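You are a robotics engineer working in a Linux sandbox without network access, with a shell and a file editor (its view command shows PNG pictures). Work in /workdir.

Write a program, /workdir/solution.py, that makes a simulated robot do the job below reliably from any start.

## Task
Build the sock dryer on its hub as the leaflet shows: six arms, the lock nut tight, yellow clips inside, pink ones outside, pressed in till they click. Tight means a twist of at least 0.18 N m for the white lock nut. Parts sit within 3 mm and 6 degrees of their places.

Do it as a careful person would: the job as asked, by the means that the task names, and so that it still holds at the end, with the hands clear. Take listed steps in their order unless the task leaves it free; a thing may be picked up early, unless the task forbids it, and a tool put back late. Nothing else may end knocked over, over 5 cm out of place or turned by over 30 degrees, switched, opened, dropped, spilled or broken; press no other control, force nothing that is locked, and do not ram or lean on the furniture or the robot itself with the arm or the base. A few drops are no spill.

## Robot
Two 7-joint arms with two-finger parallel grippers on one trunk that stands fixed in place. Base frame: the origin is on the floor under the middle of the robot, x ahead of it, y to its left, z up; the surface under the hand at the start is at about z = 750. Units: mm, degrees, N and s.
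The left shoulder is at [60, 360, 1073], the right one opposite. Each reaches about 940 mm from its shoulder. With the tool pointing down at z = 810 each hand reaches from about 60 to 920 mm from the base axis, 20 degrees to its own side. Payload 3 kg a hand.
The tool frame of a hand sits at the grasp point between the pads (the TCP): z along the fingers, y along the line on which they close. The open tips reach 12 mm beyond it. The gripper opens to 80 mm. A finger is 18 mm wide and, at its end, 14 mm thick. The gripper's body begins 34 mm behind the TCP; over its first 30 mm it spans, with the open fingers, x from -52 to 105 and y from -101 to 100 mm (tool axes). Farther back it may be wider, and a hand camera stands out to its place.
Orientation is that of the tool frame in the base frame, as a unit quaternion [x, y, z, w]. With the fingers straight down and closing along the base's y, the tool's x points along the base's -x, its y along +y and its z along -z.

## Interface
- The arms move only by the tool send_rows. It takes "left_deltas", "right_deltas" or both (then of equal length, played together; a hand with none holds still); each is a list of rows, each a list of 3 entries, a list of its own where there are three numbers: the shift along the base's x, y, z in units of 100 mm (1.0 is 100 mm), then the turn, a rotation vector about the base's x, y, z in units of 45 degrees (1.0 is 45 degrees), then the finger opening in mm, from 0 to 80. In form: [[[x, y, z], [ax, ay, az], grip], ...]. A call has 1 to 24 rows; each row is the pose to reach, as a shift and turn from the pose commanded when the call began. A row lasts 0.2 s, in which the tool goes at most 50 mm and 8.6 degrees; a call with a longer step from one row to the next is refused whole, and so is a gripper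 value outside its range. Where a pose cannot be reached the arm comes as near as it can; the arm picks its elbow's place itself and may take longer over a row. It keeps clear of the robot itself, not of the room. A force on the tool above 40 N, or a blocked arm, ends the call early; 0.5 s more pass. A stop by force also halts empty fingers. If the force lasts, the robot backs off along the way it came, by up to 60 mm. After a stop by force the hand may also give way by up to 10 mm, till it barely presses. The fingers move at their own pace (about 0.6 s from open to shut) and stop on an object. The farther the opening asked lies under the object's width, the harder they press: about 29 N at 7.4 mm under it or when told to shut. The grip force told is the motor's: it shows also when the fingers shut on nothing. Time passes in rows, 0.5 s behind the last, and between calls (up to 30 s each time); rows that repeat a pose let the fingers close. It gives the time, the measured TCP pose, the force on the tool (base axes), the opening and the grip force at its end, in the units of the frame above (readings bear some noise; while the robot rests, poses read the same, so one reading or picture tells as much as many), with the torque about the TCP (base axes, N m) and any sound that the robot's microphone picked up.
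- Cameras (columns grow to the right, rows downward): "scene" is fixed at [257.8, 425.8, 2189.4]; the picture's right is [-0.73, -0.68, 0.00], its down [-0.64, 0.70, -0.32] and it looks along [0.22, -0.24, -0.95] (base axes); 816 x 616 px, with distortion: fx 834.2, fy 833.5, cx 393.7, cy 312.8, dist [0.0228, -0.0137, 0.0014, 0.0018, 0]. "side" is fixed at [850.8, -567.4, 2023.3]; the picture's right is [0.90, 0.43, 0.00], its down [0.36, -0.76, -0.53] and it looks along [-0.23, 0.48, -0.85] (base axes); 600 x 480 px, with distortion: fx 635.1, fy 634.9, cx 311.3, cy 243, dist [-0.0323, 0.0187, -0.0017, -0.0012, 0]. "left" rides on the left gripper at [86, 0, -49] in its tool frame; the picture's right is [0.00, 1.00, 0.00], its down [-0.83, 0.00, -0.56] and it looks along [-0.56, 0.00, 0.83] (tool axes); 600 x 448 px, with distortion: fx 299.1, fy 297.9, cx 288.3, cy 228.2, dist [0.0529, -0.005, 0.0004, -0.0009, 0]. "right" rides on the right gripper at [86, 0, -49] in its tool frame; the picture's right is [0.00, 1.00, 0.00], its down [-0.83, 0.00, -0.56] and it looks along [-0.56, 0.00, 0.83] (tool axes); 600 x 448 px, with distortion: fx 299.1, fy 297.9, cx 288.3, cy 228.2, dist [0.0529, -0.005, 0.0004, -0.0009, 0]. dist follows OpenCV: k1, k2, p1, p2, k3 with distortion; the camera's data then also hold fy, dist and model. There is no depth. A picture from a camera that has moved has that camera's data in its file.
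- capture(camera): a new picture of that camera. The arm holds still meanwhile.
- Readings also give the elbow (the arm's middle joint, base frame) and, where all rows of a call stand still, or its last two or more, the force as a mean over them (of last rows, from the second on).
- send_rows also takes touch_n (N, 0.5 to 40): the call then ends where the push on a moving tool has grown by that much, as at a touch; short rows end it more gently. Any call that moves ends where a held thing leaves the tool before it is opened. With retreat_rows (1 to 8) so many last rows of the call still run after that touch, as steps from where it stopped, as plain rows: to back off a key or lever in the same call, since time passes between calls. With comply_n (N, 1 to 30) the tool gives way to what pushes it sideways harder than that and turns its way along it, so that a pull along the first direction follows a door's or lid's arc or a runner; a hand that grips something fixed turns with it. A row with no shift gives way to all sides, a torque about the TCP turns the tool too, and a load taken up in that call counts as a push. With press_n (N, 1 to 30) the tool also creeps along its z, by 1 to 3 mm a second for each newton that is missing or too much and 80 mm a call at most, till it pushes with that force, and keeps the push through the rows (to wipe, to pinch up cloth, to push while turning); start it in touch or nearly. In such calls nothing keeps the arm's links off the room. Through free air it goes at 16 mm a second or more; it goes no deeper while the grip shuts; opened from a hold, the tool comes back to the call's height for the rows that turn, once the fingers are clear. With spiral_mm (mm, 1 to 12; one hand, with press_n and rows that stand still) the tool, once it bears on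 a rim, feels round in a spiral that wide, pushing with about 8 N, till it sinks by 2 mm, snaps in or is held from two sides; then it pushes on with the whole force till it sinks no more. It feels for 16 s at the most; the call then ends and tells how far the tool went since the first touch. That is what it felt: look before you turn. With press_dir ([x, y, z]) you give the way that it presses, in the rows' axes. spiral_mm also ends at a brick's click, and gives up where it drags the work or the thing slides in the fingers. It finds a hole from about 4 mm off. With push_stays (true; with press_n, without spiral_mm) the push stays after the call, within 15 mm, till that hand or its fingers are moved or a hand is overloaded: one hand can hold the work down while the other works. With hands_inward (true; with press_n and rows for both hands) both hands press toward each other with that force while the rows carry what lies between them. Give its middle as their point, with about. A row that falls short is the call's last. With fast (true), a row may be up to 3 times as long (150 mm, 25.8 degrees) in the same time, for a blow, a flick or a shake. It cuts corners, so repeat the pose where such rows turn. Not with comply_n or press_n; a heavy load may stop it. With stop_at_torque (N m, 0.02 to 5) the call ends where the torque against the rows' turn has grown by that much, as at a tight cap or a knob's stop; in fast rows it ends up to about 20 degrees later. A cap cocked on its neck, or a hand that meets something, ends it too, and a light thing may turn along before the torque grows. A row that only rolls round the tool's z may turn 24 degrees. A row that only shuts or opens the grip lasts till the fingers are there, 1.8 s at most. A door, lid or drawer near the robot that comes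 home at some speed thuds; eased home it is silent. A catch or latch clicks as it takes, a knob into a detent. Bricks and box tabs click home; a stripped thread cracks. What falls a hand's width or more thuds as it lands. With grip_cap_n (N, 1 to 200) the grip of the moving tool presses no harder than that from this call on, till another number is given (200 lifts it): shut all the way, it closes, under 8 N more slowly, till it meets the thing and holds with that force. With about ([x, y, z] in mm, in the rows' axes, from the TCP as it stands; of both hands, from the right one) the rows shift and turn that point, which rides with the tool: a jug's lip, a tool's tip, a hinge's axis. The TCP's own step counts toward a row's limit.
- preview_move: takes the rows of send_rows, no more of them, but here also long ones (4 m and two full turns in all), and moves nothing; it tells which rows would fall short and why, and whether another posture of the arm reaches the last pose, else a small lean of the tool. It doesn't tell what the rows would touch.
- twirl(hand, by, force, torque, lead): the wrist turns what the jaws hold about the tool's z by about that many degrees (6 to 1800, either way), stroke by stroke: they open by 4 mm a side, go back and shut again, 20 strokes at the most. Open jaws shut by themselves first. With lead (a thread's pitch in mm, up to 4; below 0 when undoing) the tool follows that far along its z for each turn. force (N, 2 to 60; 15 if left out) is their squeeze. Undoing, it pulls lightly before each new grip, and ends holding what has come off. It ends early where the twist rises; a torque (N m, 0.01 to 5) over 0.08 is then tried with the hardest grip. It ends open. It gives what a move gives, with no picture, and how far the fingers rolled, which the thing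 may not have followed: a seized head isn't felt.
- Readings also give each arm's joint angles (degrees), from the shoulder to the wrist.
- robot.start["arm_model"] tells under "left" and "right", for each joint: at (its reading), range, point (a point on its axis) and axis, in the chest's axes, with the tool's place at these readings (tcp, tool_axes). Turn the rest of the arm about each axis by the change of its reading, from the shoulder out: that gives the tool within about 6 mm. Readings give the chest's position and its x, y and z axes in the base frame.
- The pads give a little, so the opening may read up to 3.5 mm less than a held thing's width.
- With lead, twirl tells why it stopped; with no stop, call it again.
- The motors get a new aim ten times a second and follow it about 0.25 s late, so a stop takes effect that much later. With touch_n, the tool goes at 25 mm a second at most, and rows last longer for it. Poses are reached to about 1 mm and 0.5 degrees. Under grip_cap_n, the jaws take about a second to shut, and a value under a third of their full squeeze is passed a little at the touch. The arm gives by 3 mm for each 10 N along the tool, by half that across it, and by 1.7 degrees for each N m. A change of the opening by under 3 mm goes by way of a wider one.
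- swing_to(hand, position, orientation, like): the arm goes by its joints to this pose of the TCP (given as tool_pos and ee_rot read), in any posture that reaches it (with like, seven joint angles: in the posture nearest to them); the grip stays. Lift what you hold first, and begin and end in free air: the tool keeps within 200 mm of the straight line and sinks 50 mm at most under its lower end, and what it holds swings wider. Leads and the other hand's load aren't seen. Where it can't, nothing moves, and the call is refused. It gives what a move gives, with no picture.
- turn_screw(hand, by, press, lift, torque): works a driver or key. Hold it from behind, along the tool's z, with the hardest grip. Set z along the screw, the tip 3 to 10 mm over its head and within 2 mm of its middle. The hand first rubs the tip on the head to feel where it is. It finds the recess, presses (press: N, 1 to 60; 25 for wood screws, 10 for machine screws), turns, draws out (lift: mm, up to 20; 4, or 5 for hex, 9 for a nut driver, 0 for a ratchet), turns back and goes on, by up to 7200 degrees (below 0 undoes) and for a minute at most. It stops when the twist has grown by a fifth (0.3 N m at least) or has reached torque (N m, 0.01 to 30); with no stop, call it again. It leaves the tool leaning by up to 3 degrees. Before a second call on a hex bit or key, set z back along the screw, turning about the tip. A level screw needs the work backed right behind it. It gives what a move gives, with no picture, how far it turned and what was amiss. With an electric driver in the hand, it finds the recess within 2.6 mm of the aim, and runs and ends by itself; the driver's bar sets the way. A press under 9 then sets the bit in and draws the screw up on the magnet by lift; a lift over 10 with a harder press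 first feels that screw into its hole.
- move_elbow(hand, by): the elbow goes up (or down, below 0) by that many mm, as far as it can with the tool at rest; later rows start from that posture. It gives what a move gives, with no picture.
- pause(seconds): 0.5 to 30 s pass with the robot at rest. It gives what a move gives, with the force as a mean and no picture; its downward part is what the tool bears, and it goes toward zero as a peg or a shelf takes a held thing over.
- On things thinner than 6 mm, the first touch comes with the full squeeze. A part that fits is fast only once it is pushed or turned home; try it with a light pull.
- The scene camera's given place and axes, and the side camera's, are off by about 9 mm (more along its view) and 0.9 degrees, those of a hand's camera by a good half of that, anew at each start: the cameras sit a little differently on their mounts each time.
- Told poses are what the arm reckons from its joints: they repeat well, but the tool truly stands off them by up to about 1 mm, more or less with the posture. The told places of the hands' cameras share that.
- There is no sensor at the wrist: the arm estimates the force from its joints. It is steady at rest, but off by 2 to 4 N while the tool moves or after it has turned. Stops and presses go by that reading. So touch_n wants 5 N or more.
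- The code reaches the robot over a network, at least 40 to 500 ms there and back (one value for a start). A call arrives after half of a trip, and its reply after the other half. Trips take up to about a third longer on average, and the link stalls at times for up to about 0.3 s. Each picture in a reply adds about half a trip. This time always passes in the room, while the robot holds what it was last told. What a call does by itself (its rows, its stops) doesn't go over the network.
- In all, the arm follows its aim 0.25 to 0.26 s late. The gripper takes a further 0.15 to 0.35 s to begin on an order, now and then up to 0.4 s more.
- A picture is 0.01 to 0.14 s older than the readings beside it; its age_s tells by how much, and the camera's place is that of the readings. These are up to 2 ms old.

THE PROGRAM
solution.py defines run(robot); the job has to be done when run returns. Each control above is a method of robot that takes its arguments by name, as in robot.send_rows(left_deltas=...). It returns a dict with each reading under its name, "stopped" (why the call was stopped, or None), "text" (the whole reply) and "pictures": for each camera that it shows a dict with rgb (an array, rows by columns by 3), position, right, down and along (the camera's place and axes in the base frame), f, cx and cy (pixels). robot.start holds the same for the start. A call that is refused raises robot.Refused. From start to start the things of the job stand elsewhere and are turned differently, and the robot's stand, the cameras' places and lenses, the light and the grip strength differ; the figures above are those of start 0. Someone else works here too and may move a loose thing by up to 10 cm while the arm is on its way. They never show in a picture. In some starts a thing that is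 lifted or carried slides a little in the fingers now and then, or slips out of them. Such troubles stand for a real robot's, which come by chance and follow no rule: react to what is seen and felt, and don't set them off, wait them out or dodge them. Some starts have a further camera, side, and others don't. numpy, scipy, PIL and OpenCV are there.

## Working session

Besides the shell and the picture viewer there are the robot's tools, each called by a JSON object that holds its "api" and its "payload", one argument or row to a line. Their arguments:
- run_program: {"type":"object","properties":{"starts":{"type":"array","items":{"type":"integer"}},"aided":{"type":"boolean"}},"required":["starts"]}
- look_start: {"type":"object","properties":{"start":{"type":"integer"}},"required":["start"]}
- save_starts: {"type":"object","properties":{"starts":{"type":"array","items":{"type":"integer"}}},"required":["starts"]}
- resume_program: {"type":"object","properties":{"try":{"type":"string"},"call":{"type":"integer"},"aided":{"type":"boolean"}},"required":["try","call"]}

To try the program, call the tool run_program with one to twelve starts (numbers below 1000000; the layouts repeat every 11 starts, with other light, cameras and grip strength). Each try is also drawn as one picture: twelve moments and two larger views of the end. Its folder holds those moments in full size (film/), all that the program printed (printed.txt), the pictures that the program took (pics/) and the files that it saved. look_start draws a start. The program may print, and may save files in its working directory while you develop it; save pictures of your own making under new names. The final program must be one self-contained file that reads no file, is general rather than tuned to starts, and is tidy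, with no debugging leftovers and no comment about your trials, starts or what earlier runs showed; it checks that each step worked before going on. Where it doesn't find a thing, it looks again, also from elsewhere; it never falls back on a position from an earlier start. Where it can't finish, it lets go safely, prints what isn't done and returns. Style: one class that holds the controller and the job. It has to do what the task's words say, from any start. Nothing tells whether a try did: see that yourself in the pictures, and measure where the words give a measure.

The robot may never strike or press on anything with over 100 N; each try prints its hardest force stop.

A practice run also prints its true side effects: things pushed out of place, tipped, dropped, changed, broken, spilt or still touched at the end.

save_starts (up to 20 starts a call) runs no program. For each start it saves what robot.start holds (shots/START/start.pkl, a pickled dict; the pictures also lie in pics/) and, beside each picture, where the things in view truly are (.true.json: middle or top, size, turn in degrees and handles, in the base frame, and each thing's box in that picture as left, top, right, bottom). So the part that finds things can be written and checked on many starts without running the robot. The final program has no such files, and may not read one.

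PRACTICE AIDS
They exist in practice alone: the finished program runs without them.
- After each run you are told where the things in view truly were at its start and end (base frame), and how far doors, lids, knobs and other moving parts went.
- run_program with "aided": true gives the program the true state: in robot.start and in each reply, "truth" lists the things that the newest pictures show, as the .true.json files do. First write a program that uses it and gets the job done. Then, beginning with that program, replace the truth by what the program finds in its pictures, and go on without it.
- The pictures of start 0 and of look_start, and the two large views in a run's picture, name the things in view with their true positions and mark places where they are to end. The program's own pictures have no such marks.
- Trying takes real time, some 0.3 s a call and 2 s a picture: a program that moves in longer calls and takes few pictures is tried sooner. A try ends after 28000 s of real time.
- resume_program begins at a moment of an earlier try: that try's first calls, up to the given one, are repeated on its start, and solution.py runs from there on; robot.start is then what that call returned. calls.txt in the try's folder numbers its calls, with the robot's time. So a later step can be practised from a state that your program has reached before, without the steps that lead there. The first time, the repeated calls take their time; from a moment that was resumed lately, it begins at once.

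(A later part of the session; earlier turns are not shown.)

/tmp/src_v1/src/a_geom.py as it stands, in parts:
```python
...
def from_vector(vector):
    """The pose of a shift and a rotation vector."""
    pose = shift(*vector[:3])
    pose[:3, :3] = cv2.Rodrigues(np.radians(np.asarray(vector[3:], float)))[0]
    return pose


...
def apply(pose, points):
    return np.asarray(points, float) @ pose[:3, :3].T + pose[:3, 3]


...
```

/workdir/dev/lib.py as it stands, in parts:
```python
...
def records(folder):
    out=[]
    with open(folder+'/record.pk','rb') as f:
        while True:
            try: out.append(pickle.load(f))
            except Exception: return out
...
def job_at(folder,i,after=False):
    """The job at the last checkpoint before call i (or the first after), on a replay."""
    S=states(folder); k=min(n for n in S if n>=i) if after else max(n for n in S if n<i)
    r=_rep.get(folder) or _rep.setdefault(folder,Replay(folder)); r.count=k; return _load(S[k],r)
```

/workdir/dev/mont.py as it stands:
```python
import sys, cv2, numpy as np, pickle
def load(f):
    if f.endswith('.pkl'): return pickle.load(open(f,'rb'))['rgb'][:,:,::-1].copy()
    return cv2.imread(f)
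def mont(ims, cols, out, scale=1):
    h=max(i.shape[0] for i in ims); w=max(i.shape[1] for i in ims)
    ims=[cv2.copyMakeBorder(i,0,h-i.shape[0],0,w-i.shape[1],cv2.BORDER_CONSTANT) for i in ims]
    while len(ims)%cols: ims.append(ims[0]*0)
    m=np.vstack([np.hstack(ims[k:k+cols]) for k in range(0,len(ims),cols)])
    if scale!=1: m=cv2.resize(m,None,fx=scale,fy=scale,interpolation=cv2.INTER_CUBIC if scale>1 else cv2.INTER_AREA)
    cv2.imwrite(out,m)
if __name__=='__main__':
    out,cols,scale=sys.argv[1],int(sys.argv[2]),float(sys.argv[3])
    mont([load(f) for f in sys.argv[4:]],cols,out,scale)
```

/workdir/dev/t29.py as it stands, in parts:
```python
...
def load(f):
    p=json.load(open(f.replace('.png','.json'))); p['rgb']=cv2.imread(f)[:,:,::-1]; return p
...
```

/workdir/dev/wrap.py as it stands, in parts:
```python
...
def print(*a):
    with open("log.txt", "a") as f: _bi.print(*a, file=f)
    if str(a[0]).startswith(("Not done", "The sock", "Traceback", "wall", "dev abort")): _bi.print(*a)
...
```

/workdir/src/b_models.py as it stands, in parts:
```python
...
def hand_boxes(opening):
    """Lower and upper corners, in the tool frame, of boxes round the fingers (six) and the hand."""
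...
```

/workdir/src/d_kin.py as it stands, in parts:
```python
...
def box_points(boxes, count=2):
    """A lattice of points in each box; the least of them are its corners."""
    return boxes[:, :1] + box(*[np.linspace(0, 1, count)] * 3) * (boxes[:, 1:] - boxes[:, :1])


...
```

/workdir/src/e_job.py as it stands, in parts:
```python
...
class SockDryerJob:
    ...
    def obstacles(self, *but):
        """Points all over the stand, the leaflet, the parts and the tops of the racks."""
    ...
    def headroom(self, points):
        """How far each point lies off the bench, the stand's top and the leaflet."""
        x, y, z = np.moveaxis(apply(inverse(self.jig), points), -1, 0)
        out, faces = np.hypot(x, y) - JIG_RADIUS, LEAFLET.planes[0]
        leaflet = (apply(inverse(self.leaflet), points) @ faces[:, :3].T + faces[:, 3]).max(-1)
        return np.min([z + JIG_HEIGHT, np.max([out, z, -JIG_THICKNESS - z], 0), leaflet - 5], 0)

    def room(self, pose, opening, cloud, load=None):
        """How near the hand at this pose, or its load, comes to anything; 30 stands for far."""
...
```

```bash
cd /workdir && sed -n 510,612p src/e_job.py | grep -v '#DEV'; sed -n 664,678p src/e_job.py;  sed -n 734,1200p src/e_job.py | grep -v '#DEV'
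```

```text
    # ------------------------------------------------------------ planning

    def way_out(self, part, grasp, others):
        """Shifts that take a gripped part off its support, out from under the stand's edge and up; or None."""
        kind, held = part.kind, grasp.pose @ grasp.hold
        others = others[others[:, 2] > support(part) + 2]
        if grasp.twist and box_distance(apply(inverse(held), others), kind.shape.boxes) < (-3 if part.astray else 2):
            return None
        rise = np.array([0, 0, 4.0 + PEG_LENGTH * (support(part) > TABLE_Z + 5)])
        points = (apply(held, kind.shape.cloud) - self.jig[:3, 3]) * [1, 1, 0]

        def under(offset):
            return (held[2, 3] < self.jig[2, 3] - JIG_THICKNESS
                    and np.linalg.norm((points + offset)[:, :2], axis=1).min() < JIG_RADIUS + 6)

        if not under(rise) and not under(grasp.way):
            return [rise, grasp.way]
        load = SimpleNamespace(kind=kind, hold=grasp.hold)
        for angle in (0, 25, -25, 50, -50, 75, -75):
            steps = np.outer(np.arange(5, 160, 5), apply(turn("z", angle), unit(points.mean(0))))
            aside = next((step for step in steps if not under(step) and not under(step + grasp.way)), None)
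            if aside is not None and all(
                    self.room(shift(*offset) @ grasp.pose, grasp.site.width, others, carried) > 0.5 for offset, carried
                    in ((rise + aside / 2, None), (rise + aside, load), (grasp.way + aside, None))):
                return [rise, rise + aside, grasp.way + aside]
        return None

    def picks(self, part, choice, seating=True):
        """The grasps of a part that a hand can make, each with its hand and cost, the cheapest first."""
        options = [grasp for grasp in grasps(part.kind, part.pose, support(part), choice)
                   if grasp.seats or not seating]
        others = self.obstacles(part)
        cloud, picks = np.vstack([others, apply(part.pose, part.kind.shape.cloud)]), []
        for hand in self.hands if options else []:
            poses, ways, openings = zip(*[(each.pose, each.way, each.opening) for each in options])
            for cost, angles, grasp in zip(*self.effort(hand, poses, ways, openings, cloud, choice.spare), options):
                out = self.way_out(part, grasp, others) if np.isfinite(cost) else None
                if out:
                    picks.append(SimpleNamespace(hand=hand, part=part, grasp=grasp, wrist=angles[6], out=out,
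                                                 cost=cost + grasp.cost + 8 * hand.parked + 20 * (len(out) - 2)))
        return sorted(picks, key=lambda pick: pick.cost)

    def carries(self, picks, goals, spare=1.0):
        """Every way to bring a part from one of its picks to one of the goals, the cheapest first."""
        plans, cloud = [], self.obstacles(*(pick.part for pick in picks))
        for hand in self.hands:
            options, index, poses, openings, spots = [], {}, [], [], []
            for pick, goal in product([pick for pick in picks if pick.hand is hand], goals):
                for yaw in goal.kind.alike:
                    pose = goal.pose @ turn("z", yaw) @ inverse(pick.grasp.hold)
                    if pose[2, 2] < -0.6:
                        number = index.setdefault(tuple((pose * [25, 25, 25, 0.5]).round().ravel()), len(poses))
                        options.append((pick, goal, yaw, number))
                        if number == len(poses):
                            poses.append(pose)
                            openings.append(pick.grasp.site.width + 12)
                            spots.append(goal.pose[:3, 3])
            if poses:
                ways = np.tile([0, 0, 30.0], (len(poses), 1))
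                costs, joints = self.effort(hand, poses, ways, openings, cloud, spare)
                eyes = (shift(z=goals[0].kind.hover) @ poses @ hand.camera)[:, :3, 3]
                sight = cKDTree(cloud).query(np.linspace(spots, eyes, 24)[8:], distance_upper_bound=9)[0].min(0)
                costs += 25 * (sight < 5)
                plans += [SimpleNamespace(pick=pick, goal=goal, yaw=yaw, effort=costs[number] + pick.grasp.cost,
                                          cost=pick.cost + costs[number] + goal.cost
                                          + 0.03 * abs(joints[number, 6] - pick.wrist))
                          for pick, goal, yaw, number in options if np.isfinite(costs[number])]
        return sorted(plans, key=lambda plan: plan.cost)

    def rests(self, kind, seats):
        """Free places where a part can be set down, to be gripped anew and mounted from there."""
        if kind.stands:
            poses = self.rack_holes
        else:
            poses = [self.jig @ turn("z", angle) @ shift(120) @ turn("z", yaw)
                     for angle, yaw in product(range(30, 360, 60), kind.yaws)]
        others = np.vstack([apply(part.pose, part.kind.shape.cloud) for part in self.parts])
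        for pose in poses:
            if box_distance(apply(inverse(pose), others), kind.shape.boxes) > 6:
                onward = self.carries(self.picks(SimpleNamespace(kind=kind, pose=pose), PLAIN), seats)
                if onward:
                    yield SimpleNamespace(kind=kind, pose=pose, final=False, cost=onward[0].cost + DETOUR)

    def plan(self, kind, parts, choice=USUAL):
        """Which of these parts to move next: straight to a seat, the hardest seat first, or else to a rest."""
        seats, table = self.open_seats(kind), []
        for part in parts:
            direct = self.carries(self.picks(part, PLAIN), seats)
            if not direct or direct[0].cost > DETOUR / 2:
                direct = self.carries(self.picks(part, choice)[:40], seats, choice.spare) or direct
            table.append([next((plan for plan in direct if plan.goal is seat), None) for seat in seats])
        pairs = zip(*linear_sum_assignment([[plan.cost if plan else 400 for plan in row] for row in table]))
        plans = [table[row][column] for row, column in pairs if table[row][column]]
        easy = [plan for plan in plans if plan.cost < 1.5 * DETOUR]
        if easy:
            return min(easy, key=lambda plan: plan.cost - 2 * plan.effort)
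        rests = list(self.rests(kind, seats))
        for part in parts:
            plans += self.carries(self.picks(part, choice, seating=False)[:30], rests, choice.spare)[:1]
        if plans:
            return min(plans, key=lambda plan: plan.cost)
        return None
                        last = self.effort(hand, [ends[k]] * 2, paths, shut, others, TIGHT.spare)[0].max()
                        yield first[k] + last + cost, hand, starts[k], ends[k], after

    def seat_pose(self, seat):
        pose = (seat.base.part.pose if seat.base else self.hub) @ seat.local
        return swung(pose, -NUT_DRAG) if seat.kind is KINDS["arm"] else pose

    def open_seats(self, kind):
        seats = [seat for seat in self.seats if seat.kind is kind and not seat.part]
        for seat in seats:
            seat.pose = self.seat_pose(seat)
        return seats

    # ------------------------------------------------------------ watching the work

    def see_load(self, hand, shot):
        """Finds how the part truly sits between the fingers: as gripped, slid a little, or swung round."""
        part, frame = hand.load, shot.tool @ PAD
        kind, held = part.kind, inverse(PAD) @ part.hold
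        self.cover(shot, kind.shape, frame @ held, part)
        spread = (2, 0.3, 2, 0.3, 4, 8 if part.grasp.site.play else 0.3)
        slides = [shift(z=-6), shift(z=6), shift(-6), shift(6), turn("y", -10), turn("y", 10)]
        slides += [shift(*-drop * frame[2, :3] * [1, 0, 1]) for drop in (0.6 * SLIDE, SLIDE)]
        slides += [turn("z", angle) for angle in (-12, 12) if part.grasp.site.play]
        outward = unit(apply(held, kind.middle) * [1, 0, 1])
        swings = [turn("y", angle) @ shift(*out * outward) for angle, out in product(range(0, 360, 15), (0, SLIDE / 2))]

        def best(guesses, coarse=()):
            fits = [refit([shot], kind, [guess], spread, frame, coarse) for guess in guesses]
            merits = [score - coverage(shot, kind.shape, pose, kind.colour)[2] for pose, score in fits]
            return max(merits), *fits[np.argmax(merits)]

        merit, pose, score = best([frame @ held])
        for changes, enough, margin in ((slides, 0.8, 0.04), (swings, 0.45, 0.5)):
            if score < enough:
                rough = best([frame @ change @ held for change in changes], (16, 8, 4))[1]
                foot = shift(*(rough - frame)[:3, 3]) @ frame
                found = best([foot @ turn("y", angle) @ inverse(foot) @ rough for angle in (-4, 0, 4)])
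                if found[0] > merit + margin:
                    merit, pose, score = found
        if score > 0.45:
            part.hold = inverse(shot.tool) @ pose
        part.pose = shot.tool @ part.hold

    def see_goal(self, shot, goal):
        """Where the picture shows a goal: a seat moves with the hub or the arm that it is on."""
        if not goal.final:
            return goal.pose
        if goal.base:
            self.see_mounted(shot, goal.base)
        else:
            self.see_hub(shot)
        return self.seat_pose(goal)

    def inspect(self):
        """Looks the work over from above, and notices any part that has left its seat."""
        views = [(cost, hand, pose) for hand in self.hands
                 for cost, _, pose in self.views(hand, apply(self.jig, (0, 0, ARM_TOP)), 290, (20, 30))]
        if not views:
            raise RuntimeError("the work cannot be seen from above")
        _, hand, pose = min(views, key=lambda view: view[0])
        self.travel(hand, pose, 80)
        shot = self.snap(hand)
        self.see_hub(shot)
        self.hub = self.hub @ turn("z", slot_yaw(shot, self.hub @ shift(z=ARM_TOP), (34, 36, 38, 40)))
        for seat in self.seats:
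            if seat.part and seat.kind is not KINDS["nut"]:
                self.see_mounted(shot, seat)

    def strays(self, hub):
        """The arms' seats, and how far the outer hole of each arm stands aside of its place on a hub at this pose."""
        seats = [seat for seat in self.seats if seat.kind is KINDS["arm"]]
        return seats, np.array([apply(inverse(hub @ seat.local) @ seat.part.pose, (HOLE_AT["pink"], 0, 0))[1]
                                for seat in seats])

    def crooked(self, limit):
        """The seats whose arms have swung aside on their pins, the worst first."""
        seats, strays = self.strays(self.hub)
        return [seats[k] for k in np.argsort(-np.abs(strays)) if abs(strays[k]) > limit]

    # ------------------------------------------------------------ handling the parts

    def grip(self, hand, grasp, pose, touch=9):
        """Comes in by touch to the pose of a grasp and shuts the fingers."""
        if not self.move(hand, pose @ shift(z=-24), pose, pose, 0, pace=10, touch_n=touch + grasp.twist / 5):
            self.withdraw(hand, grasp, pose, "the fingers met something on their way in")
        self.set_fingers(hand, 0)

    def check_grip(self, hand, grasp, pose):
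        """Gives up a grasp unless the fingers have stopped at the part's width."""
        if not -4.5 < self.opening(hand) - grasp.site.width < 3:
            self.withdraw(hand, grasp, pose, "a part was not gripped as planned")

    def withdraw(self, hand, grasp, pose, reason=None):
        """Opens and leaves a grasp by the way it came; with a reason, because the grasp failed."""
        self.set_fingers(hand, grasp.opening)
        self.move(hand, pose @ APPROACH, pace=18)
        if reason:
            self.mishaps.append((hand.name, pose))
            raise RuntimeError(reason)

    def pick_up(self, pick):
        """Checks the part from close by, grips and lifts it."""
        hand, part, grasp = pick.hand, pick.part, pick.grasp
        self.travel(hand, grasp.pose @ APPROACH, grasp.opening)
        pose = self.see_loose(hand, part, grasp.pose)
        self.grip(hand, grasp, pose)
        out = [shift(*offset) @ pose for offset in pick.out]
        if grasp.twist and len(out) > 2:
            self.mishaps.append((hand.name, pose))
            self.move(hand, *out[:-1], pace=10)
            pose, out = out[-2], out[-1:]
        self.check_grip(hand, grasp, pose)
        if racked(part):
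            self.rack_holes.append(part.pose)
        elif support(part) < TABLE_Z + 3 and not part.astray:
            self.bare_spots.append(apply(part.pose, part.kind.middle))
        hand.load, part.hold, part.grasp = part, grasp.hold, grasp
        self.move(hand, *out, pace=15)
        self.check_load(hand)

    def hand_over(self, giver, pick):
        """Passes the load to the other hand, which grips it from another side."""
        taker, part, grasp = pick.hand, pick.part, pick.grasp
        self.park(taker)
        self.travel(giver, pick.meeting @ inverse(part.hold))
        self.see_load(giver, self.snap(giver))
        pose = part.pose @ grasp.pose
        if np.any(np.array(gap(pose, pick.meeting @ grasp.pose)) > (7, 8)):
            raise RuntimeError(f"the {part.kind.name} sits in the fingers otherwise than planned")
        self.travel(taker, pose @ shift(z=-110), grasp.opening)
        self.move(taker, pose @ APPROACH, pace=25)
        self.grip(taker, grasp, pose, touch=14)
        self.check_grip(taker, grasp, pose)
        self.set_fingers(giver, part.grasp.site.width + 14)
        giver.load, taker.load, part.hold, part.grasp = None, part, grasp.hold, grasp
        self.move(giver, giver.aim @ shift(z=-90), pace=20)
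        self.check_load(taker)

    @staticmethod
    def mountable(part):
        """Whether a part can be mounted as it is held; the nut has to lie on the axis that the wrist turns about."""
        centred = part.hold[2, 2] < -0.9985 and abs(apply(part.hold, (0, 0, 15))[0]) < 2
        return part.grasp.seats and (centred or part.kind is not KINDS["nut"])

    def put_down(self, hand, goal, yaw):
        """Carries the load over its goal, lines the two up by eye and lowers it till it sits."""
        part, tries, self.heard = hand.load, 0, ""
        above, place = shift(z=part.kind.hover), goal.pose @ turn("z", yaw)
        planned = target = place @ inverse(part.hold)
        for higher in [SLIDE] + [0] * 6:
            self.travel(hand, shift(z=higher) @ above @ target)
            shot, hand.idle = self.snap(hand), self.force(hand)
            self.see_load(hand, shot)
            place = self.see_goal(shot, goal) @ turn("z", yaw)
            target = place @ inverse(part.hold)
            if np.any(np.array(gap(target, planned)) > (8, 6)) or goal.final and not self.mountable(part):
                raise RuntimeError(f"the {part.kind.name} sits in the fingers otherwise than planned")
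            if np.any(np.array(gap(above @ target, hand.aim)) > (4, 3)):
                continue
            if self.insert(hand, above @ target, target, goal):
                part.pose = place
                return
            self.move(hand, shift(z=5) @ hand.aim, above @ target, pace=8)
            self.check_load(hand)
            tries += 1
            if tries == 3:
                break
        self.mishaps.append((hand.name, target))
        raise RuntimeError(f"the {part.kind.name} did not go into its place")

    def insert(self, hand, start, target, goal):
        """Lowers the load by touch, feeling for the hole if it lands on the rim. True if it went home."""
        def height():
            self.check_load(hand)
            return self.tool(hand)[2, 3] - target[2, 3]

        def press(**options):
            self.move(hand, hand.aim, hand.aim, hand.aim, press_dir=[0, 0, -1], **options)
            self.take_stock(hand)
            return height()

        if goal.final and goal.kind is KINDS["nut"]:
            self.move(hand, start, shift(z=-10) @ target, pace=2, touch_n=6)
            return -5 < height() < 2
        self.move(hand, start, shift(z=-3 if goal.final else -0.5) @ target, pace=2.5, touch_n=11)
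        high = height() > 2.2
        if high and (goal.final or goal.kind.stands) and "snap" not in self.heard:
            high = press(press_n=12, spiral_mm=4) > 2.2
        if not (goal.final and goal.kind.stands):
            return not (high and goal.final)
        if not high and "snap" not in self.heard:
            press(press_n=20)
        return "snap" in self.heard

    def let_go(self, hand):
        """Takes the push off the part, opens and draws the fingers up."""
        part, hand.load = hand.load, None
        part.hold, opening = None, part.grasp.site.width + 12
        self.move(hand, shift(z=0.3 * max((self.force(hand) - hand.idle)[2], 0)) @ hand.aim, opening)
        self.set_fingers(hand, opening)
        self.move(hand, shift(z=36) @ hand.aim, pace=18)

    def deliver(self, plan):
        """Brings what a hand holds to its seat or its rest."""
        hand, part, goal = plan.pick.hand, plan.pick.part, plan.goal
        self.put_down(hand, goal, plan.yaw)
        if not goal.final:
            self.let_go(hand)
            part.astray = True
            return
        part.seat, goal.part = goal, part
        if part.kind is KINDS["nut"]:
            hand.load = part.hold = None
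            self.tighten(hand, goal)
        else:
            self.let_go(hand)
            self.see_mounted(self.snap(hand), goal)

    def tighten(self, hand, seat):
        """Screws the nut, which lies between the fingers, down onto the arms till it is tight."""
        nut, upright = seat.part, turn("z", heading(hand.aim)) @ DOWN
        for _ in range(8):
            self.call("twirl", hand=hand.name, by=720, lead=THREAD_LEAD, torque=NUT_TORQUE)
            self.take_stock(hand)
            stiff = "torque asked for" in (self.reading["stopped"] or "")
            seen = self.see_nut(self.snap(hand), nut)
            height = (nut.pose - self.hub)[2, 3] - ARM_TOP
            if stiff and height < 1.5:
                self.tight = True
                break
            if not seen:
                break
            self.move(hand, shift(*self.hub[:2, 3], nut.pose[2, 3] + 17) @ upright, pace=3, touch_n=9)
            if stiff:
                self.call("twirl", hand=hand.name, by=-360, lead=-THREAD_LEAD)
                self.take_stock(hand)
        self.set_fingers(hand, 55)
        self.move(hand, shift(z=36) @ hand.aim, pace=18)
        if not self.tight:
            raise RuntimeError("the lock nut is not yet tight")

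    def return_to_nut(self):
        """Takes up the tightening again; a nut that is not seen on the stud counts as lost."""
        seat = next(seat for seat in self.seats if seat.kind is KINDS["nut"])
        picks = self.picks(seat.part, PLAIN)
        if picks:
            hand, grasp = picks[0].hand, picks[0].grasp
            self.travel(hand, grasp.pose @ APPROACH, grasp.opening)
            if self.see_nut(self.snap(hand), seat.part):
                self.grip(hand, grasp, shift(*(seat.part.pose - grasp.pose @ grasp.hold)[:3, 3]) @ grasp.pose)
                self.tighten(hand, seat)
                return
        self.forget(seat.part)
        raise RuntimeError("the lock nut is not on the stud")

    def swing_arm(self, seat, where):
        """Swings an arm to a pose by gripping it, or its outer clip, where that is to be. False if it cannot."""
        outer = [other.part for other in self.seats if other.base is seat][-1]
        part, place = (outer, CLIP_SITES[0]) if outer else (seat.part, ARM_SITES[1])
        for pick in self.picks(part, USUAL):
            if pick.grasp.site is place and not pick.grasp.twist:
                self.corrections, seat.swings = self.corrections + 1, seat.swings + 1
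                pose = where @ inverse(seat.part.pose) @ pick.grasp.pose
                self.travel(pick.hand, pose @ APPROACH, pick.grasp.opening + 2 * gap(pose, pick.grasp.pose)[0])
                self.grip(pick.hand, pick.grasp, pose)
                self.withdraw(pick.hand, pick.grasp, pose)
                return True
        return False

    def straighten(self, finished):
        """Swings back a crooked arm, or else the finished wheel if it has turned in its stand. True if it did.

        An arm that has sprung back is swung a little past its place."""
        for seat in self.crooked(STRAY):
            if self.swing_arm(seat, between(seat.part.pose, self.hub @ seat.local, 1 + 0.25 * min(seat.swings, 4))):
                return True
        seats, strays = self.strays(self.jig)
        common = (strays.max() + strays.min()) / 2
        back = self.hub @ turn("z", -np.degrees(common / (ARM_RADIUS + HOLE_AT["pink"]))) @ inverse(self.hub)
        turned = finished and np.abs(strays).max() > STRAY and abs(common) > 1
        return turned and any(self.swing_arm(seats[k], back @ seats[k].part.pose) for k in np.argsort(-np.abs(strays)))

    def press_home(self, clip, seat):
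        """Lines up and presses in a clip that stands in its seat: lifted, a clicked one would take the wheel along."""
        plans = self.carries(self.picks(clip, USUAL), [seat], TIGHT.spare)
        if not plans:
            raise RuntimeError(f"the {clip.kind.name} cannot be reached to press it in")
        pick, hand = plans[0].pick, plans[0].pick.hand
        pick.out, self.heard = [], ""
        self.pick_up(pick)
        hand.idle, off = self.force(hand), (clip.pose - seat.pose)[:3, 3]
        target = shift(*off) @ seat.pose @ turn("z", plans[0].yaw) @ inverse(clip.hold)
        if self.insert(hand, target, target, seat) or off[2] < 1:
            clip.seat, seat.part, clip.pose = seat, clip, seat.pose
            self.let_go(hand)

    def bring(self, kind, parts):
        """Takes one of these parts to a seat or a rest, or else just picks it up. False if none can be gripped."""
        for choice in (USUAL, TIGHT):
            if plan := self.plan(kind, parts, choice):
                self.pick_up(plan.pick)
                self.deliver(plan)
                return True
            picks = sorted((pick for part in parts for pick in self.picks(part, choice, seating=False)),
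                           key=lambda pick: pick.cost)
            if picks:
                passable = (pick for pick in picks[:80] if any(takeovers(kind, pick.grasp.hold, pick.grasp.site.width)))
                self.pick_up(next(passable, picks[0]))
                return True
        return False

    def shove(self, parts, blind=False):
        """Pushes one of these parts, which cannot be gripped where they lie. False if there is no way to."""
        options = [(*option, part) for part in parts if not racked(part)
                   for option in self.shoves(part, blind) if np.isfinite(option[0])]
        if not options:
            return False
        _, hand, start, end, after, part = min(options, key=lambda option: option[0])
        self.travel(hand, start @ APPROACH, 0)
        self.set_fingers(hand, 0)
        moved = self.see_loose(hand, part, start) @ inverse(start)
        if self.move(hand, moved @ start, moved @ end, pace=5, touch_n=10):
            part.pose = after
        self.mishaps.append((hand.name, start))
        back = shift(*4 * unit((start - end)[:3, 3])) @ hand.aim
        self.move(hand, back, back @ APPROACH, pace=15)
        self.forget(part)
        return True

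    def lay_down(self, hand):
        """Sets the load down on an open spot of the bench where a part lay before, to be found anew there."""
        part, cloud, poses = hand.load, self.obstacles(), []
        for spot, yaw in product(self.bare_spots or self.around(320, (90, -90)), range(0, 360, 30)):
            pose = turn("z", yaw) @ part.grasp.pose
            lowest = min(apply(pose @ part.hold, part.kind.shape.cloud)[:, 2].min(),
                         apply(pose, box_points(hand_boxes(50)))[..., 2].min())
            poses.append(shift(*(spot - apply(pose @ part.hold, part.kind.middle))[:2], TABLE_Z + 30 - lowest) @ pose)
        costs = self.effort(hand, poses, np.tile([0, 0, -24.0], (len(poses), 1)), [70] * len(poses), cloud, 0.3)[0]
        costs -= np.minimum(cKDTree(cloud[:, :2]).query(np.array(poses)[:, :2, 3])[0], 140)
        costs -= [3 * self.room(pose, 80, cloud + [0, 0, 30], part) for pose in poses]
        pose = poses[np.argmin(costs)]
        self.travel(hand, pose)
        hand.idle = self.force(hand)
        self.move(hand, shift(z=-29) @ pose, pace=4, touch_n=8)
        part.pose = hand.aim @ part.hold
        self.let_go(hand)
        self.forget(part)

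    def carry_on(self, hand):
        """Plans for a part that a hand holds: to a seat or a rest, by way of the other hand if need be."""
        part = hand.load
        grasp = SimpleNamespace(hold=part.hold, site=part.grasp.site, cost=0.0)
        picks = [SimpleNamespace(hand=hand, part=part, grasp=grasp, wrist=self.joints(hand)[6], cost=0.0)]
        seats = self.open_seats(part.kind)
        plans = self.carries(picks, seats, TIGHT.spare) if self.mountable(part) else []
        if not plans or plans[0].cost > DETOUR:
            rests = list(self.rests(part.kind, seats))
            plans += self.carries(picks, rests, TIGHT.spare) + self.carries(list(self.meetings(hand)), seats + rests)
        if not plans:
            self.lay_down(hand)
            return
        plan = min(plans, key=lambda plan: plan.cost)
        if plan.pick.hand is not hand:
            self.hand_over(hand, plan.pick)
        self.deliver(plan)

    # ------------------------------------------------------------ the job

    def prepare(self):
        """Finds the hub, calibrates both cameras on it and surveys the bench."""
        for hand in self.hands:
            hand.offset, hand.bias, hand.calibrated = np.zeros(3), np.zeros(3), False
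        first, shots = self.find_jig(), []
        for hand in sorted(self.hands, key=lambda hand: hand is not first):
            shots += self.calibrate(hand)
            for place in self.around(290, HANDS[hand.name] * np.array([110, 55])):
                if shot := self.look(place):
                    self.notice(shot)
                    shots.append(shot)
        self.jig = self.hub = find_legs(shots, self.jig)
        self.leaflet = find_leaflet(shots, self.jig)
        self.search()
        self.surveyed = True
        self.search()

    def mount(self, kind):
        """Moves one part of a kind, first any that has gone astray."""
        if self.leads or not self.loose(kind):
            self.search()
        loose = self.loose(kind)
        for part in loose:
            if part.doubted and (pose := self.examine(kind, apply(part.pose, kind.middle), part)) is not None:
                part.pose, part.seen_from, part.astray = pose, 0, True
            part.doubted = False
        astray = [part for part in loose if part.astray]
        on_stand = [part for part in astray if self.floor(part.pose[:3, 3]) > TABLE_Z]
        for part, seat in product(on_stand, self.open_seats(kind)):
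            if kind.stands and gap(part.pose, seat.pose)[0] < 6:
                self.press_home(part, seat)
                return
        for parts in [astray] * (0 < len(astray) < len(loose)) + [loose] * bool(loose):
            if self.bring(kind, parts) or self.shove(parts) or self.shove(on_stand, blind=True):
                return
        if not self.shove(loose, blind=True):
            self.mishaps.clear()
            raise RuntimeError(f"no further {kind.name} " + ("can be reached" if loose else "was found"))

    def step(self):
        """Does the next thing in the leaflet's order. True once nothing is left to do."""
        due = next((seat.kind for seat in self.seats if not seat.part), None)
        laden = next((hand for hand in self.hands if hand.load), None)
        if not self.surveyed:
            self.prepare()
        elif laden and laden.load.kind is due:
            self.carry_on(laden)
        elif laden:
            self.lay_down(laden)
        elif not self.tight and not self.open_seats(KINDS["nut"]):
            self.return_to_nut()
        elif due is not self.stage:
            self.inspect()
            if not (self.tight and self.corrections < MOST_CORRECTIONS and self.straighten(due is None)):
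                self.stage = due
        elif due:
            self.mount(due)
        return self.stage is None

    def build(self):
        """Steps on till the job is done or nothing has got on for a while; then frees and clears the hands."""
        best = idle = 0
        while idle < PATIENCE:
            try:
                if self.step():
                    break
            except SETBACKS as trouble:
                print(f"Planning anew: {trouble}.")
            done = sum(seat.part is not None for seat in self.seats) + self.corrections
            best, idle = max(best, done), 0 if done > best else idle + 1
        for hand, _ in product(self.hands, range(2)):
            try:
                if hand.load:
                    self.lay_down(hand)
                self.park(hand)
            except SETBACKS as trouble:
                print(f"While clearing the hands: {trouble}.")
        self.report()

    def report(self):
        undone = [f"{count} x {kind.name} not mounted" for kind in KINDS.values()
                  if (count := sum(seat.kind is kind and not seat.part for seat in self.seats))]
        undone += ["the lock nut is not tight"] * (not self.tight)
        undone = undone or ["an arm stands a little crooked"] * bool(self.crooked(TOLERANCE))
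        print("Not done: " + "; ".join(undone) + "." if undone else "The sock dryer is built.")


def run(robot):
    SockDryerJob(robot).build()
```

```bash
cd /workdir && cat src/b_models.py | sed -n 1,200p | grep -v '#DEV' | head -220
```

```text
# ---------------------------------------------------------------- the kit and the hand

TABLE_Z = 750.0
FREE_Z = TABLE_Z + 320  # a tool at this height clears everything on the bench
JIG_HEIGHT, JIG_RADIUS, JIG_THICKNESS = 78.0, 157.0, 12.0  # the round stand that carries the hub
STUD_TOP, THREAD_LEAD = 31.7, 2.5
NUT_TORQUE = 0.34  # N m; leaves room over 0.18 for the error of the wrist's estimate
NUT_DRAG = 1.2  # how far the nut swings the arms about their pins as it is screwed down
ARM_RADIUS, PIN_RADIUS, ARM_TOP, ROOT_TOP = 85.0, 29.0, 15.5, 15.9
HOLE_AT = {"yellow": 0.0, "pink": 52.0}  # along an arm
PEG_LENGTH, RACK_TOP = 9.0, 16.0
TOLERANCE = 3.0  # how far a part may sit off its place
STRAY = 2.0  # an arm whose outer hole stands farther aside than this is straightened

HANDS = {"left": 1, "right": -1}
DOWN = turn("y", 180)
PAD, APPROACH = shift(z=3), shift(z=-40)  # in the tool frame: the middle of the pads, the stop before a grasp
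MEETING = shift(470, 0, TABLE_Z + JIG_HEIGHT + 210)  # where one hand passes a part to the other
LIMB_RADIUS = 62.0
SLIDE = 20.0  # how far a part can slide down between the fingers and still be held
SIGHT = 520.0  # how far a hand's camera makes out a part

# How far a fit may move a pose along and about three axes: freely, on a level, or within the play of a seat.
LOOSE, FLAT, SNUG = (12, 12, 12, 25, 25, 25), (8, 8, 0.01, 0.01, 0.01, 25), (0.8, 0.8, 0.01, 0.01, 0.01, 3)

# Ever wider choices of grasps; spare scales the margins kept to obstacles and to the ends of the joints.
PLAIN = SimpleNamespace(pitches=(12, 24), skews=(), spare=1.0)
USUAL = SimpleNamespace(pitches=(12, 24, 34, 44), skews=(15, 30, 45), spare=1.0)
TIGHT = SimpleNamespace(pitches=(6, 12, 18, 24, 30, 37, 44, 54, 64), skews=(10, 20, 30, 38, 45), spare=0.3)

DETOUR = 60.0  # what it costs a plan to set a part down on the way
PATIENCE = 20  # steps in a row that may pass without progress
MOST_CORRECTIONS = 24  # of crooked arms
SETBACKS = (RuntimeError, ValueError, cv2.error)  # a step that went wrong, or a picture that could not be read


def hub_shape(*stand):
    """The origin is on the top of the round stand; x runs along a slot."""
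    outline = [(21.1, 2.0, 14.9), (41.5, 13.8, 14.9), (43.0, 8.0, 14.9)]
    outline += [(x, y, z) for x, y in ((19.4, 2.8), (40.7, 15.1), (43.0, 8.0)) for z in (3.9, 11.2)]
    wedge = [(x, side * y, z) for x, y, z in outline for side in (1, -1)]
    stud = np.vstack([drum(6.75, 3.9, STUD_TOP - 1.5), ring(5.45, STUD_TOP)])
    solids = [*stand, drum(44, 0, 3.9, sides=48), stud]
    solids += [apply(turn("z", 30 + 60 * k), wedge) for k in range(6)]
    return make_shape(solids, [(apply(turn("z", 60 * k), ring(1.45, 13, 29, 8)), 1) for k in range(6)], 3.0)


def arm_shape():
    """The origin is under the inner hole; x points to the outer end."""
    solids = [box((-64, -39), (-7, 7), (3.9, ROOT_TOP)), box((-39, 52), (-7, 7), (0, ARM_TOP)),
              drum(10.45, 0, ARM_TOP), drum(10.45, 0, ARM_TOP, 52)]
    holes = [(2.8, 3.9, ROOT_TOP, -56), (3.2, 0, ARM_TOP, 0), (3.2, 0, ARM_TOP, 52)]
    return make_shape(solids, [(ring(radius, z, x, 16), side) for radius, low, high, x in holes
                               for z, side in ((low, -1), (high, 1))])


def clip_shape():
    """The origin is under the collar, the peg points down and the tails spread along x."""
    def slab(outline):
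        return np.array([(x, y, z) for x, z in outline for y in (-6, 6)], float)

    tail = ((11.4, 7.5), (8.4, 7.5), (1, 28), (1, 29.5), (6.6, 29.5))
    solids = [slab([(side * x, z) for x, z in tail]) for side in (1, -1)]
    solids += [slab([(side * x, z) for x, z in ((6.6, 29.5), (6, 41.5), (3.4, 54)) for side in (1, -1)]),
               drum(6.5, 0, 2, sides=20), drum(1.8, 2, 29.5, sides=12),
               np.vstack([drum(2.9, 3 - PEG_LENGTH, 0, sides=12), ring(1.8, -PEG_LENGTH, sides=12)])]
    return make_shape(solids, spacing=1.5)


def leaflet_face(across, up):
    """Points on the leaflet's sloping face. The origin is the middle of its foot."""
    return np.array([(0.47 * b, a, 0.883 * b) for a in across for b in up])


def patch(half, z, spacing):
    steps = np.arange(-half, half + 0.1, spacing)
    return box(steps, steps, [z])


def hand_boxes(opening):
    """Lower and upper corners, in the tool frame, of boxes round the fingers (six) and the hand."""
    finger = np.array([[(-9, 0, -6), (9, 14, 12)], [(-10, 8, -16), (10, 21, -6)], [(-11, 12, -34), (11, 26, -16)]])
    finger = finger + [0, opening / 2, 0]
    body = [[(-22, -102, -112), (22, 101, -34)], [(-52, -16, -82), (-22, 16, -49)],
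            [(68, -16, -84), (106, 16, -49)], [(22, -6, -98), (75, 6, -68)], [(-46, -46, -260), (46, 46, -108)]]
    return np.concatenate([finger, np.sort(finger * [1, -1, 1], axis=1), body])


def site(point, yaw, width, cost=0, tilt=0, slack=16, lean=90, skew=0, play=0, rolls=(), over=2.5, seats=True):
    """A place to grip a part, the fingers closing along yaw and tilt from slack more than its width.

    The hand may lean by up to lean, and come in askew by up to skew, or rolled; shutting it then turns the part, all
    but the play. The fingertips stay over what the part lies on. seats tells whether it can be mounted from this grip.
    """
    return SimpleNamespace(point=point, axis=(turn("z", yaw) @ turn("y", tilt))[:3, 0], width=width, cost=cost,
                           slack=slack, lean=lean, skew=skew, play=play, rolls=rolls, over=over, seats=seats)


HUB = hub_shape()
JIG = hub_shape(drum(JIG_RADIUS, -JIG_THICKNESS, 0, sides=96))
STAND = make_shape([drum(JIG_RADIUS, -JIG_THICKNESS, 0)], spacing=20.0)
LEG_TOPS = np.array([turn("z", angle) @ shift(125) for angle in (30, 150, 270)])
LEGS = make_shape([apply(top, drum(radius, -JIG_HEIGHT, high)) for top in LEG_TOPS
                   for radius, high in ((8.5, -JIG_THICKNESS), (22, 3 - JIG_HEIGHT))], spacing=5.0)
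CLIP = clip_shape()
LEAFLET = make_shape([np.vstack([box((0, 180), (-211, 211), [0]), leaflet_face((-211, 211), [304])])], spacing=8.0)
NUT = make_shape([drum(29, 0, 3.2, sides=48), drum(17.9, 3.2, 20.2, sides=36)])
ARM_SITES = [site((-24, 0, 11.7), 90, 14, skew=45), site((26, 0, 11.7), 90, 14, cost=15, skew=30),
             site((-50, 0, 11.7), 90, 14, cost=25, skew=20, seats=False),
             site((0, 0, 11.7), 90, 21, cost=30, skew=45, play=15, seats=False),
             site((52, 0, 11.7), 90, 21, cost=35, skew=20, play=15, seats=False),
             site((-0.8, 0, 8), 0, 126.5, seats=False)]
ARM_SITES += [site((along, 0, ARM_TOP / 2), 0, ARM_TOP, cost=20, tilt=90, skew=skew, seats=False)
              for along, skew in ((-24, 45), (0, 45), (26, 30), (52, 0))]
# Across its taper (yaw 0) a clip needs the flat of the pads, or it is squeezed out.
CLIP_SITES = [site((0, 0, 38 + higher), yaw, width, cost + 3 * higher, slack=10, lean=90 if yaw else 37, play=play)
              for higher in (0, 5)
              for yaw, width, cost, play in ((90, 12, 0, 0), (0, 13, 15, 0), (43, 17.5, 35, 5), (137, 17.5, 35, 5))]
CLIP_SITES += [site((0, 0, 14), 90, 12, cost=20, skew=20, seats=False), site((0, 0, 8), 0, 22.8, cost=20, seats=False),
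               site((0, 0, 30), 90, 12, cost=30, skew=45, seats=False),
               site((0, 0, 35), 0, 13.5, cost=30, lean=37, skew=38, seats=False),
               site((0, 0, 22.5), 0, 63, cost=50, tilt=90, skew=10, play=10, slack=12, seats=False)]
NUT_SITES = [site((0, 0, 15), yaw, 36, rolls=(-12, -7, 7, 12), over=3.5) for yaw in range(0, 180, 15)]
NUT_SITES += [site((0, 0, 1.6), yaw, 58, cost=40, seats=False) for yaw in range(0, 180, 15)]
CLIP_TRAITS = dict(shape=CLIP, count=6, stands=RACK_TOP, middle=(0, 0, 27), size=(12, 12), yaws=(0, 60, 120),
                   sites=CLIP_SITES, alike=(0, 180), hover=17.0,
                   lies=[np.eye(4), turn("x", 90), turn("y", 99), turn("x", 180)])
KINDS = {
    "arm": SimpleNamespace(name="arm", shape=arm_shape(), colour="teal", count=6, stands=0.0, middle=(-1, 0, 8),
                           size=(126, 15), yaws=(0, 180), sites=ARM_SITES, alike=(0,), hover=20.0,
                           lies=[turn("x", roll) for roll in (0, 90, 180, 270)]),
    "nut": SimpleNamespace(name="lock nut", shape=NUT, colour="white", count=1, stands=0.0, middle=(0, 0, 8),
                           size=(50, 50), yaws=(0,), alike=range(0, 360, 30), hover=14.0,
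                           sites=NUT_SITES, lies=[turn("x", roll) for roll in (0, 123, 180)]),
    "yellow": SimpleNamespace(name="yellow clip", colour="yellow", **CLIP_TRAITS),
    "pink": SimpleNamespace(name="pink clip", colour="pink", **CLIP_TRAITS),
}


def make_seats():
    """The places of the parts in the leaflet's order, each relative to the hub or to the arm on another seat."""
    def seat(name, local, base=None):
        return SimpleNamespace(kind=KINDS[name], local=local, base=base, part=None, final=True, cost=0.0, swings=0)

    arms = [seat("arm", turn("z", angle) @ shift(ARM_RADIUS)) for angle in range(0, 360, 60)]
    clips = [seat(name, shift(along, 0, ARM_TOP), arm) for name, along in HOLE_AT.items() for arm in arms]
    return arms + [seat("nut", shift(z=STUD_TOP))] + clips


def swung(pose, angle):
    """An arm's pose, turned about its pin."""
    return pose @ shift(PIN_RADIUS - ARM_RADIUS) @ turn("z", angle) @ shift(ARM_RADIUS - PIN_RADIUS)
```

```bash
cd /workdir && cat > dev/t41.py <<'E'
exec(open('/workdir/dev/lib.py').read())
run='runs/042_start95'
R=records(run)
job=job_at(run,39); hand=job.hands[0]
print(R[37][2]['text'][:1200])
print(R[39][1])
aim=hand.aim; cloud=job.obstacles()
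print(hand_boxes(13))
for d in R[39][1]['left_deltas']:
    p=from_vector(np.r_[0,0,0,np.array(d[1])*45])@aim; p[:3,3]=aim[:3,3]+np.array(d[0])*100
    pts=apply(p@hand.load.hold,hand.load.kind.shape.cloud)
    hb=apply(p,box_points(hand_boxes(13),5))
    print(p[:3,3],'room',round(job.room(p,13,cloud,hand.load),1),round(job.room(p,13,cloud),1),'load',job.headroom(pts).min().round(1),job.headroom(hb).min(1).round())
print([ (i,R[i][2]['left_ft_force'],R[i][2]['left_wrist_torque'],R[i][2]['left_tool_pos']) for i in range(37,60,2)])
E
python3 dev/t41.py; ls runs/042_start95/film
```

```text
time_s: 94.7
left_tool_pos: [244.3, 181.1, 880.0]
left_ee_rot: [0.377, 0.875, 0.117, -0.281]
left_ft_force: [-5.2, 1.4, -0.4]
left_wrist_torque: [0.04, 0.18, -0.21]
left_opening: 13.3
left_finger_force: 32.8
left_joint angles: [36.4, -6.4, 8.4, 157.4, 0.1, 64.3, -2.2]
left_elbow: [90.1, 323.1, 1396.0]
right_tool_pos: [269.6, -459.7, 1230.4]
right_ee_rot: [0.001, 1.0, 0.003, 0.003]
right_ft_force: [0.2, 1.1, -0.4]
right_wrist_torque: [-0.29, -0.1, 0.1]
right_opening: 80.1
right_finger_force: 0.0
right_joint angles: [-11.0, -59.5, -7.7, 141.4, -6.4, 97.6, -15.7]
right_elbow: [-169.2, -327.0, 1303.9]
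left joints allow a turn about the tool's z of: [210.0, -120.0]
chest position: [-0.1, 0.0, 1072.9]
chest axes: [[1.0, 0.0, 0.0002], [0.0, 1.0, -0.0001], [-0.0002, 0.0001, 1.0]]
stops so far: 1, the hardest at 40 N
stopped in row 6 (left hand): the force on the tool passed its limit at 40 N (the readings are from after the stop); the commanded pose is now the measured one
{'left_deltas': [[[0.05897904083779423, -0.060795531393616785, 0.1875], [2.2004075102932782e-15, -8.011411551402071e-15, 1.9008062413550697e-14], 0.0], [[0.1769371225133827, -0.18238659418085007, 0.5624999999999989], [6.569881656020723e-15, -2.4146314083533583e-14, 5.68873929651711e-14], 0.0], [[0.23591616335117693, -0.24318212557446656, 0.7499999999999989], [8.757045282852916e-15, -3.222332080827391e-14, 7.593429000734767e-14], 0.0], [[0.23972959691037998, -0.23543701450837604, 0.7622976245086034], [0.005117394665918436, -0.007307878335516244, 0.05715603408532087], 0.0], [[0.3951936846576956, -0.38088922909277273, 0.7868928735258112], [0.010823335772515498, -0.015335860059609028, 0.16941410004976962], 0.0], [[0.6586561410961588, -0.6348153818212865, 0.811488122543019], [0.010647793180904046, -0.01495540328804942, 0.27739048392678717], 0.0], [[0.9221185975346219, -0.8887415345498013, 0.8360833715602279], [0.004871506567219616, -0.006776478463660471, 0.37929057863440174], 0.0], [[1.0538498257538544, -1.0157046109140586, 0.8483809960688313], [2.5781827791365418e-06, -2.9051539063807235e-06, 0.4274240539828671], 0.0], [[1.0538498257538544, -1.0157046109140595, 0.8483809960688302], [2.5781828414273324e-06, -2.90515378656341e-06, 0.42742405398252514], 0.0]]}
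[[[  -9.     6.5   -6. ]
  [   9.    20.5   12. ]]

 [[ -10.    14.5  -16. ]
  [  10.    27.5   -6. ]]

 [[ -11.    18.5  -34. ]
  [  11.    32.5  -16. ]]

 [[  -9.   -20.5   -6. ]
  [   9.    -6.5   12. ]]

 [[ -10.   -27.5  -16. ]
  [  10.   -14.5   -6. ]]

 [[ -11.   -32.5  -34. ]
  [  11.   -18.5  -16. ]]

 [[ -22.  -102.  -112. ]
  [  22.   101.   -34. ]]

 [[ -52.   -16.   -82. ]
  [ -22.    16.   -49. ]]

 [[  68.   -16.   -84. ]
  [ 106.    16.   -49. ]]

 [[  22.    -6.   -98. ]
  [  75.     6.   -68. ]]

 [[ -46.   -46.  -260. ]
  [  46.    46.  -108. ]]]
[226.89 201.22 819.59] room 1.4 15.5 load 1.4 [55. 67. 56. 55. 69. 66. 35. 12. 99. 66. 55.]
[238.69 189.06 857.09] room 11.4 30.0 load 11.4 [ 57.  50.  44.  63.  59.  51.  45.  41. 108.  98.  93.]
[244.59 182.98 875.84] room 30.0 30.0 load 30.2 [ 49.  47.  55.  55.  53.  55.  64.  59. 126. 117. 112.]
[244.97 183.75 877.07] room 30.0 30.0 load 31.4 [ 50.  49.  56.  54.  53.  56.  65.  61. 128. 118. 113.]
[260.51 169.21 879.53] room 30.0 30.0 load 33.8 [ 40.  51.  59.  40.  51.  58.  66.  63. 130. 120. 115.]
[286.86 143.81 881.99] room 30.0 30.0 load 36.1 [ 39.  54.  61.  39.  53.  61.  69.  65. 132. 123. 117.]
[313.21 118.42 884.45] room 30.0 30.0 load 38.7 [ 42.  56.  64.  41.  56.  63.  72.  68. 135. 125. 120.]
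[326.38 105.72 885.68] room 19.9 30.0 load 40.0 [ 43.  57.  65.  43.  57.  65.  74.  69. 136. 126. 121.]
[326.38 105.72 885.68] room 19.9 30.0 load 40.0 [ 43.  57.  65.  43.  57.  65.  74.  69. 136. 126. 121.]
[(37, [-5.2, 1.4, -0.4], [0.04, 0.18, -0.21], [244.3, 181.1, 880.0]), (39, [-5.6, 4.0, 2.5], [0.02, 0.19, -0.11], [244.1, 181.4, 879.4]), (41, [-4.8, 4.3, 1.1], [-0.02, -0.03, 0.08], [243.5, 181.2, 878.8]), (43, [-3.3, 1.9, -3.2], [0.05, 0.33, -0.15], [244.4, 180.9, 880.1]), (45, [-4.8, 1.1, 0.8], [0.16, 0.23, -0.17], [245.0, 180.7, 881.1]), (47, [-6.3, 3.4, -0.8], [0.23, 0.11, 0.01], [244.3, 179.8, 880.5]), (49, [-5.1, 2.6, -0.8], [-0.09, 0.1, -0.01], [243.6, 181.0, 878.7]), (51, [-4.2, 3.6, -1.0], [0.21, 0.19, -0.09], [244.3, 180.8, 879.7]), (53, [-5.6, 2.8, -0.6], [0.08, 0.24, 0.1], [244.3, 180.1, 879.7]), (55, [-10.0, 5.5, 1.7], [0.26, 0.2, -0.24], [245.3, 179.9, 881.0]), (57, [-6.1, 3.5, 2.0], [-0.02, 0.01, 0.0], [243.6, 181.4, 878.3]), (59, [-5.2, 3.3, -0.6], [-0.08, 0.29, -0.22], [244.7, 181.2, 880.0])]
00_0s.png
01_14s.png
02_28s.png
03_49s.png
04_65s.png
05_79s.png
06_93s.png
07_105s.png
08_119s.png
09_141s.png
10_158s.png
11_172s.png
```

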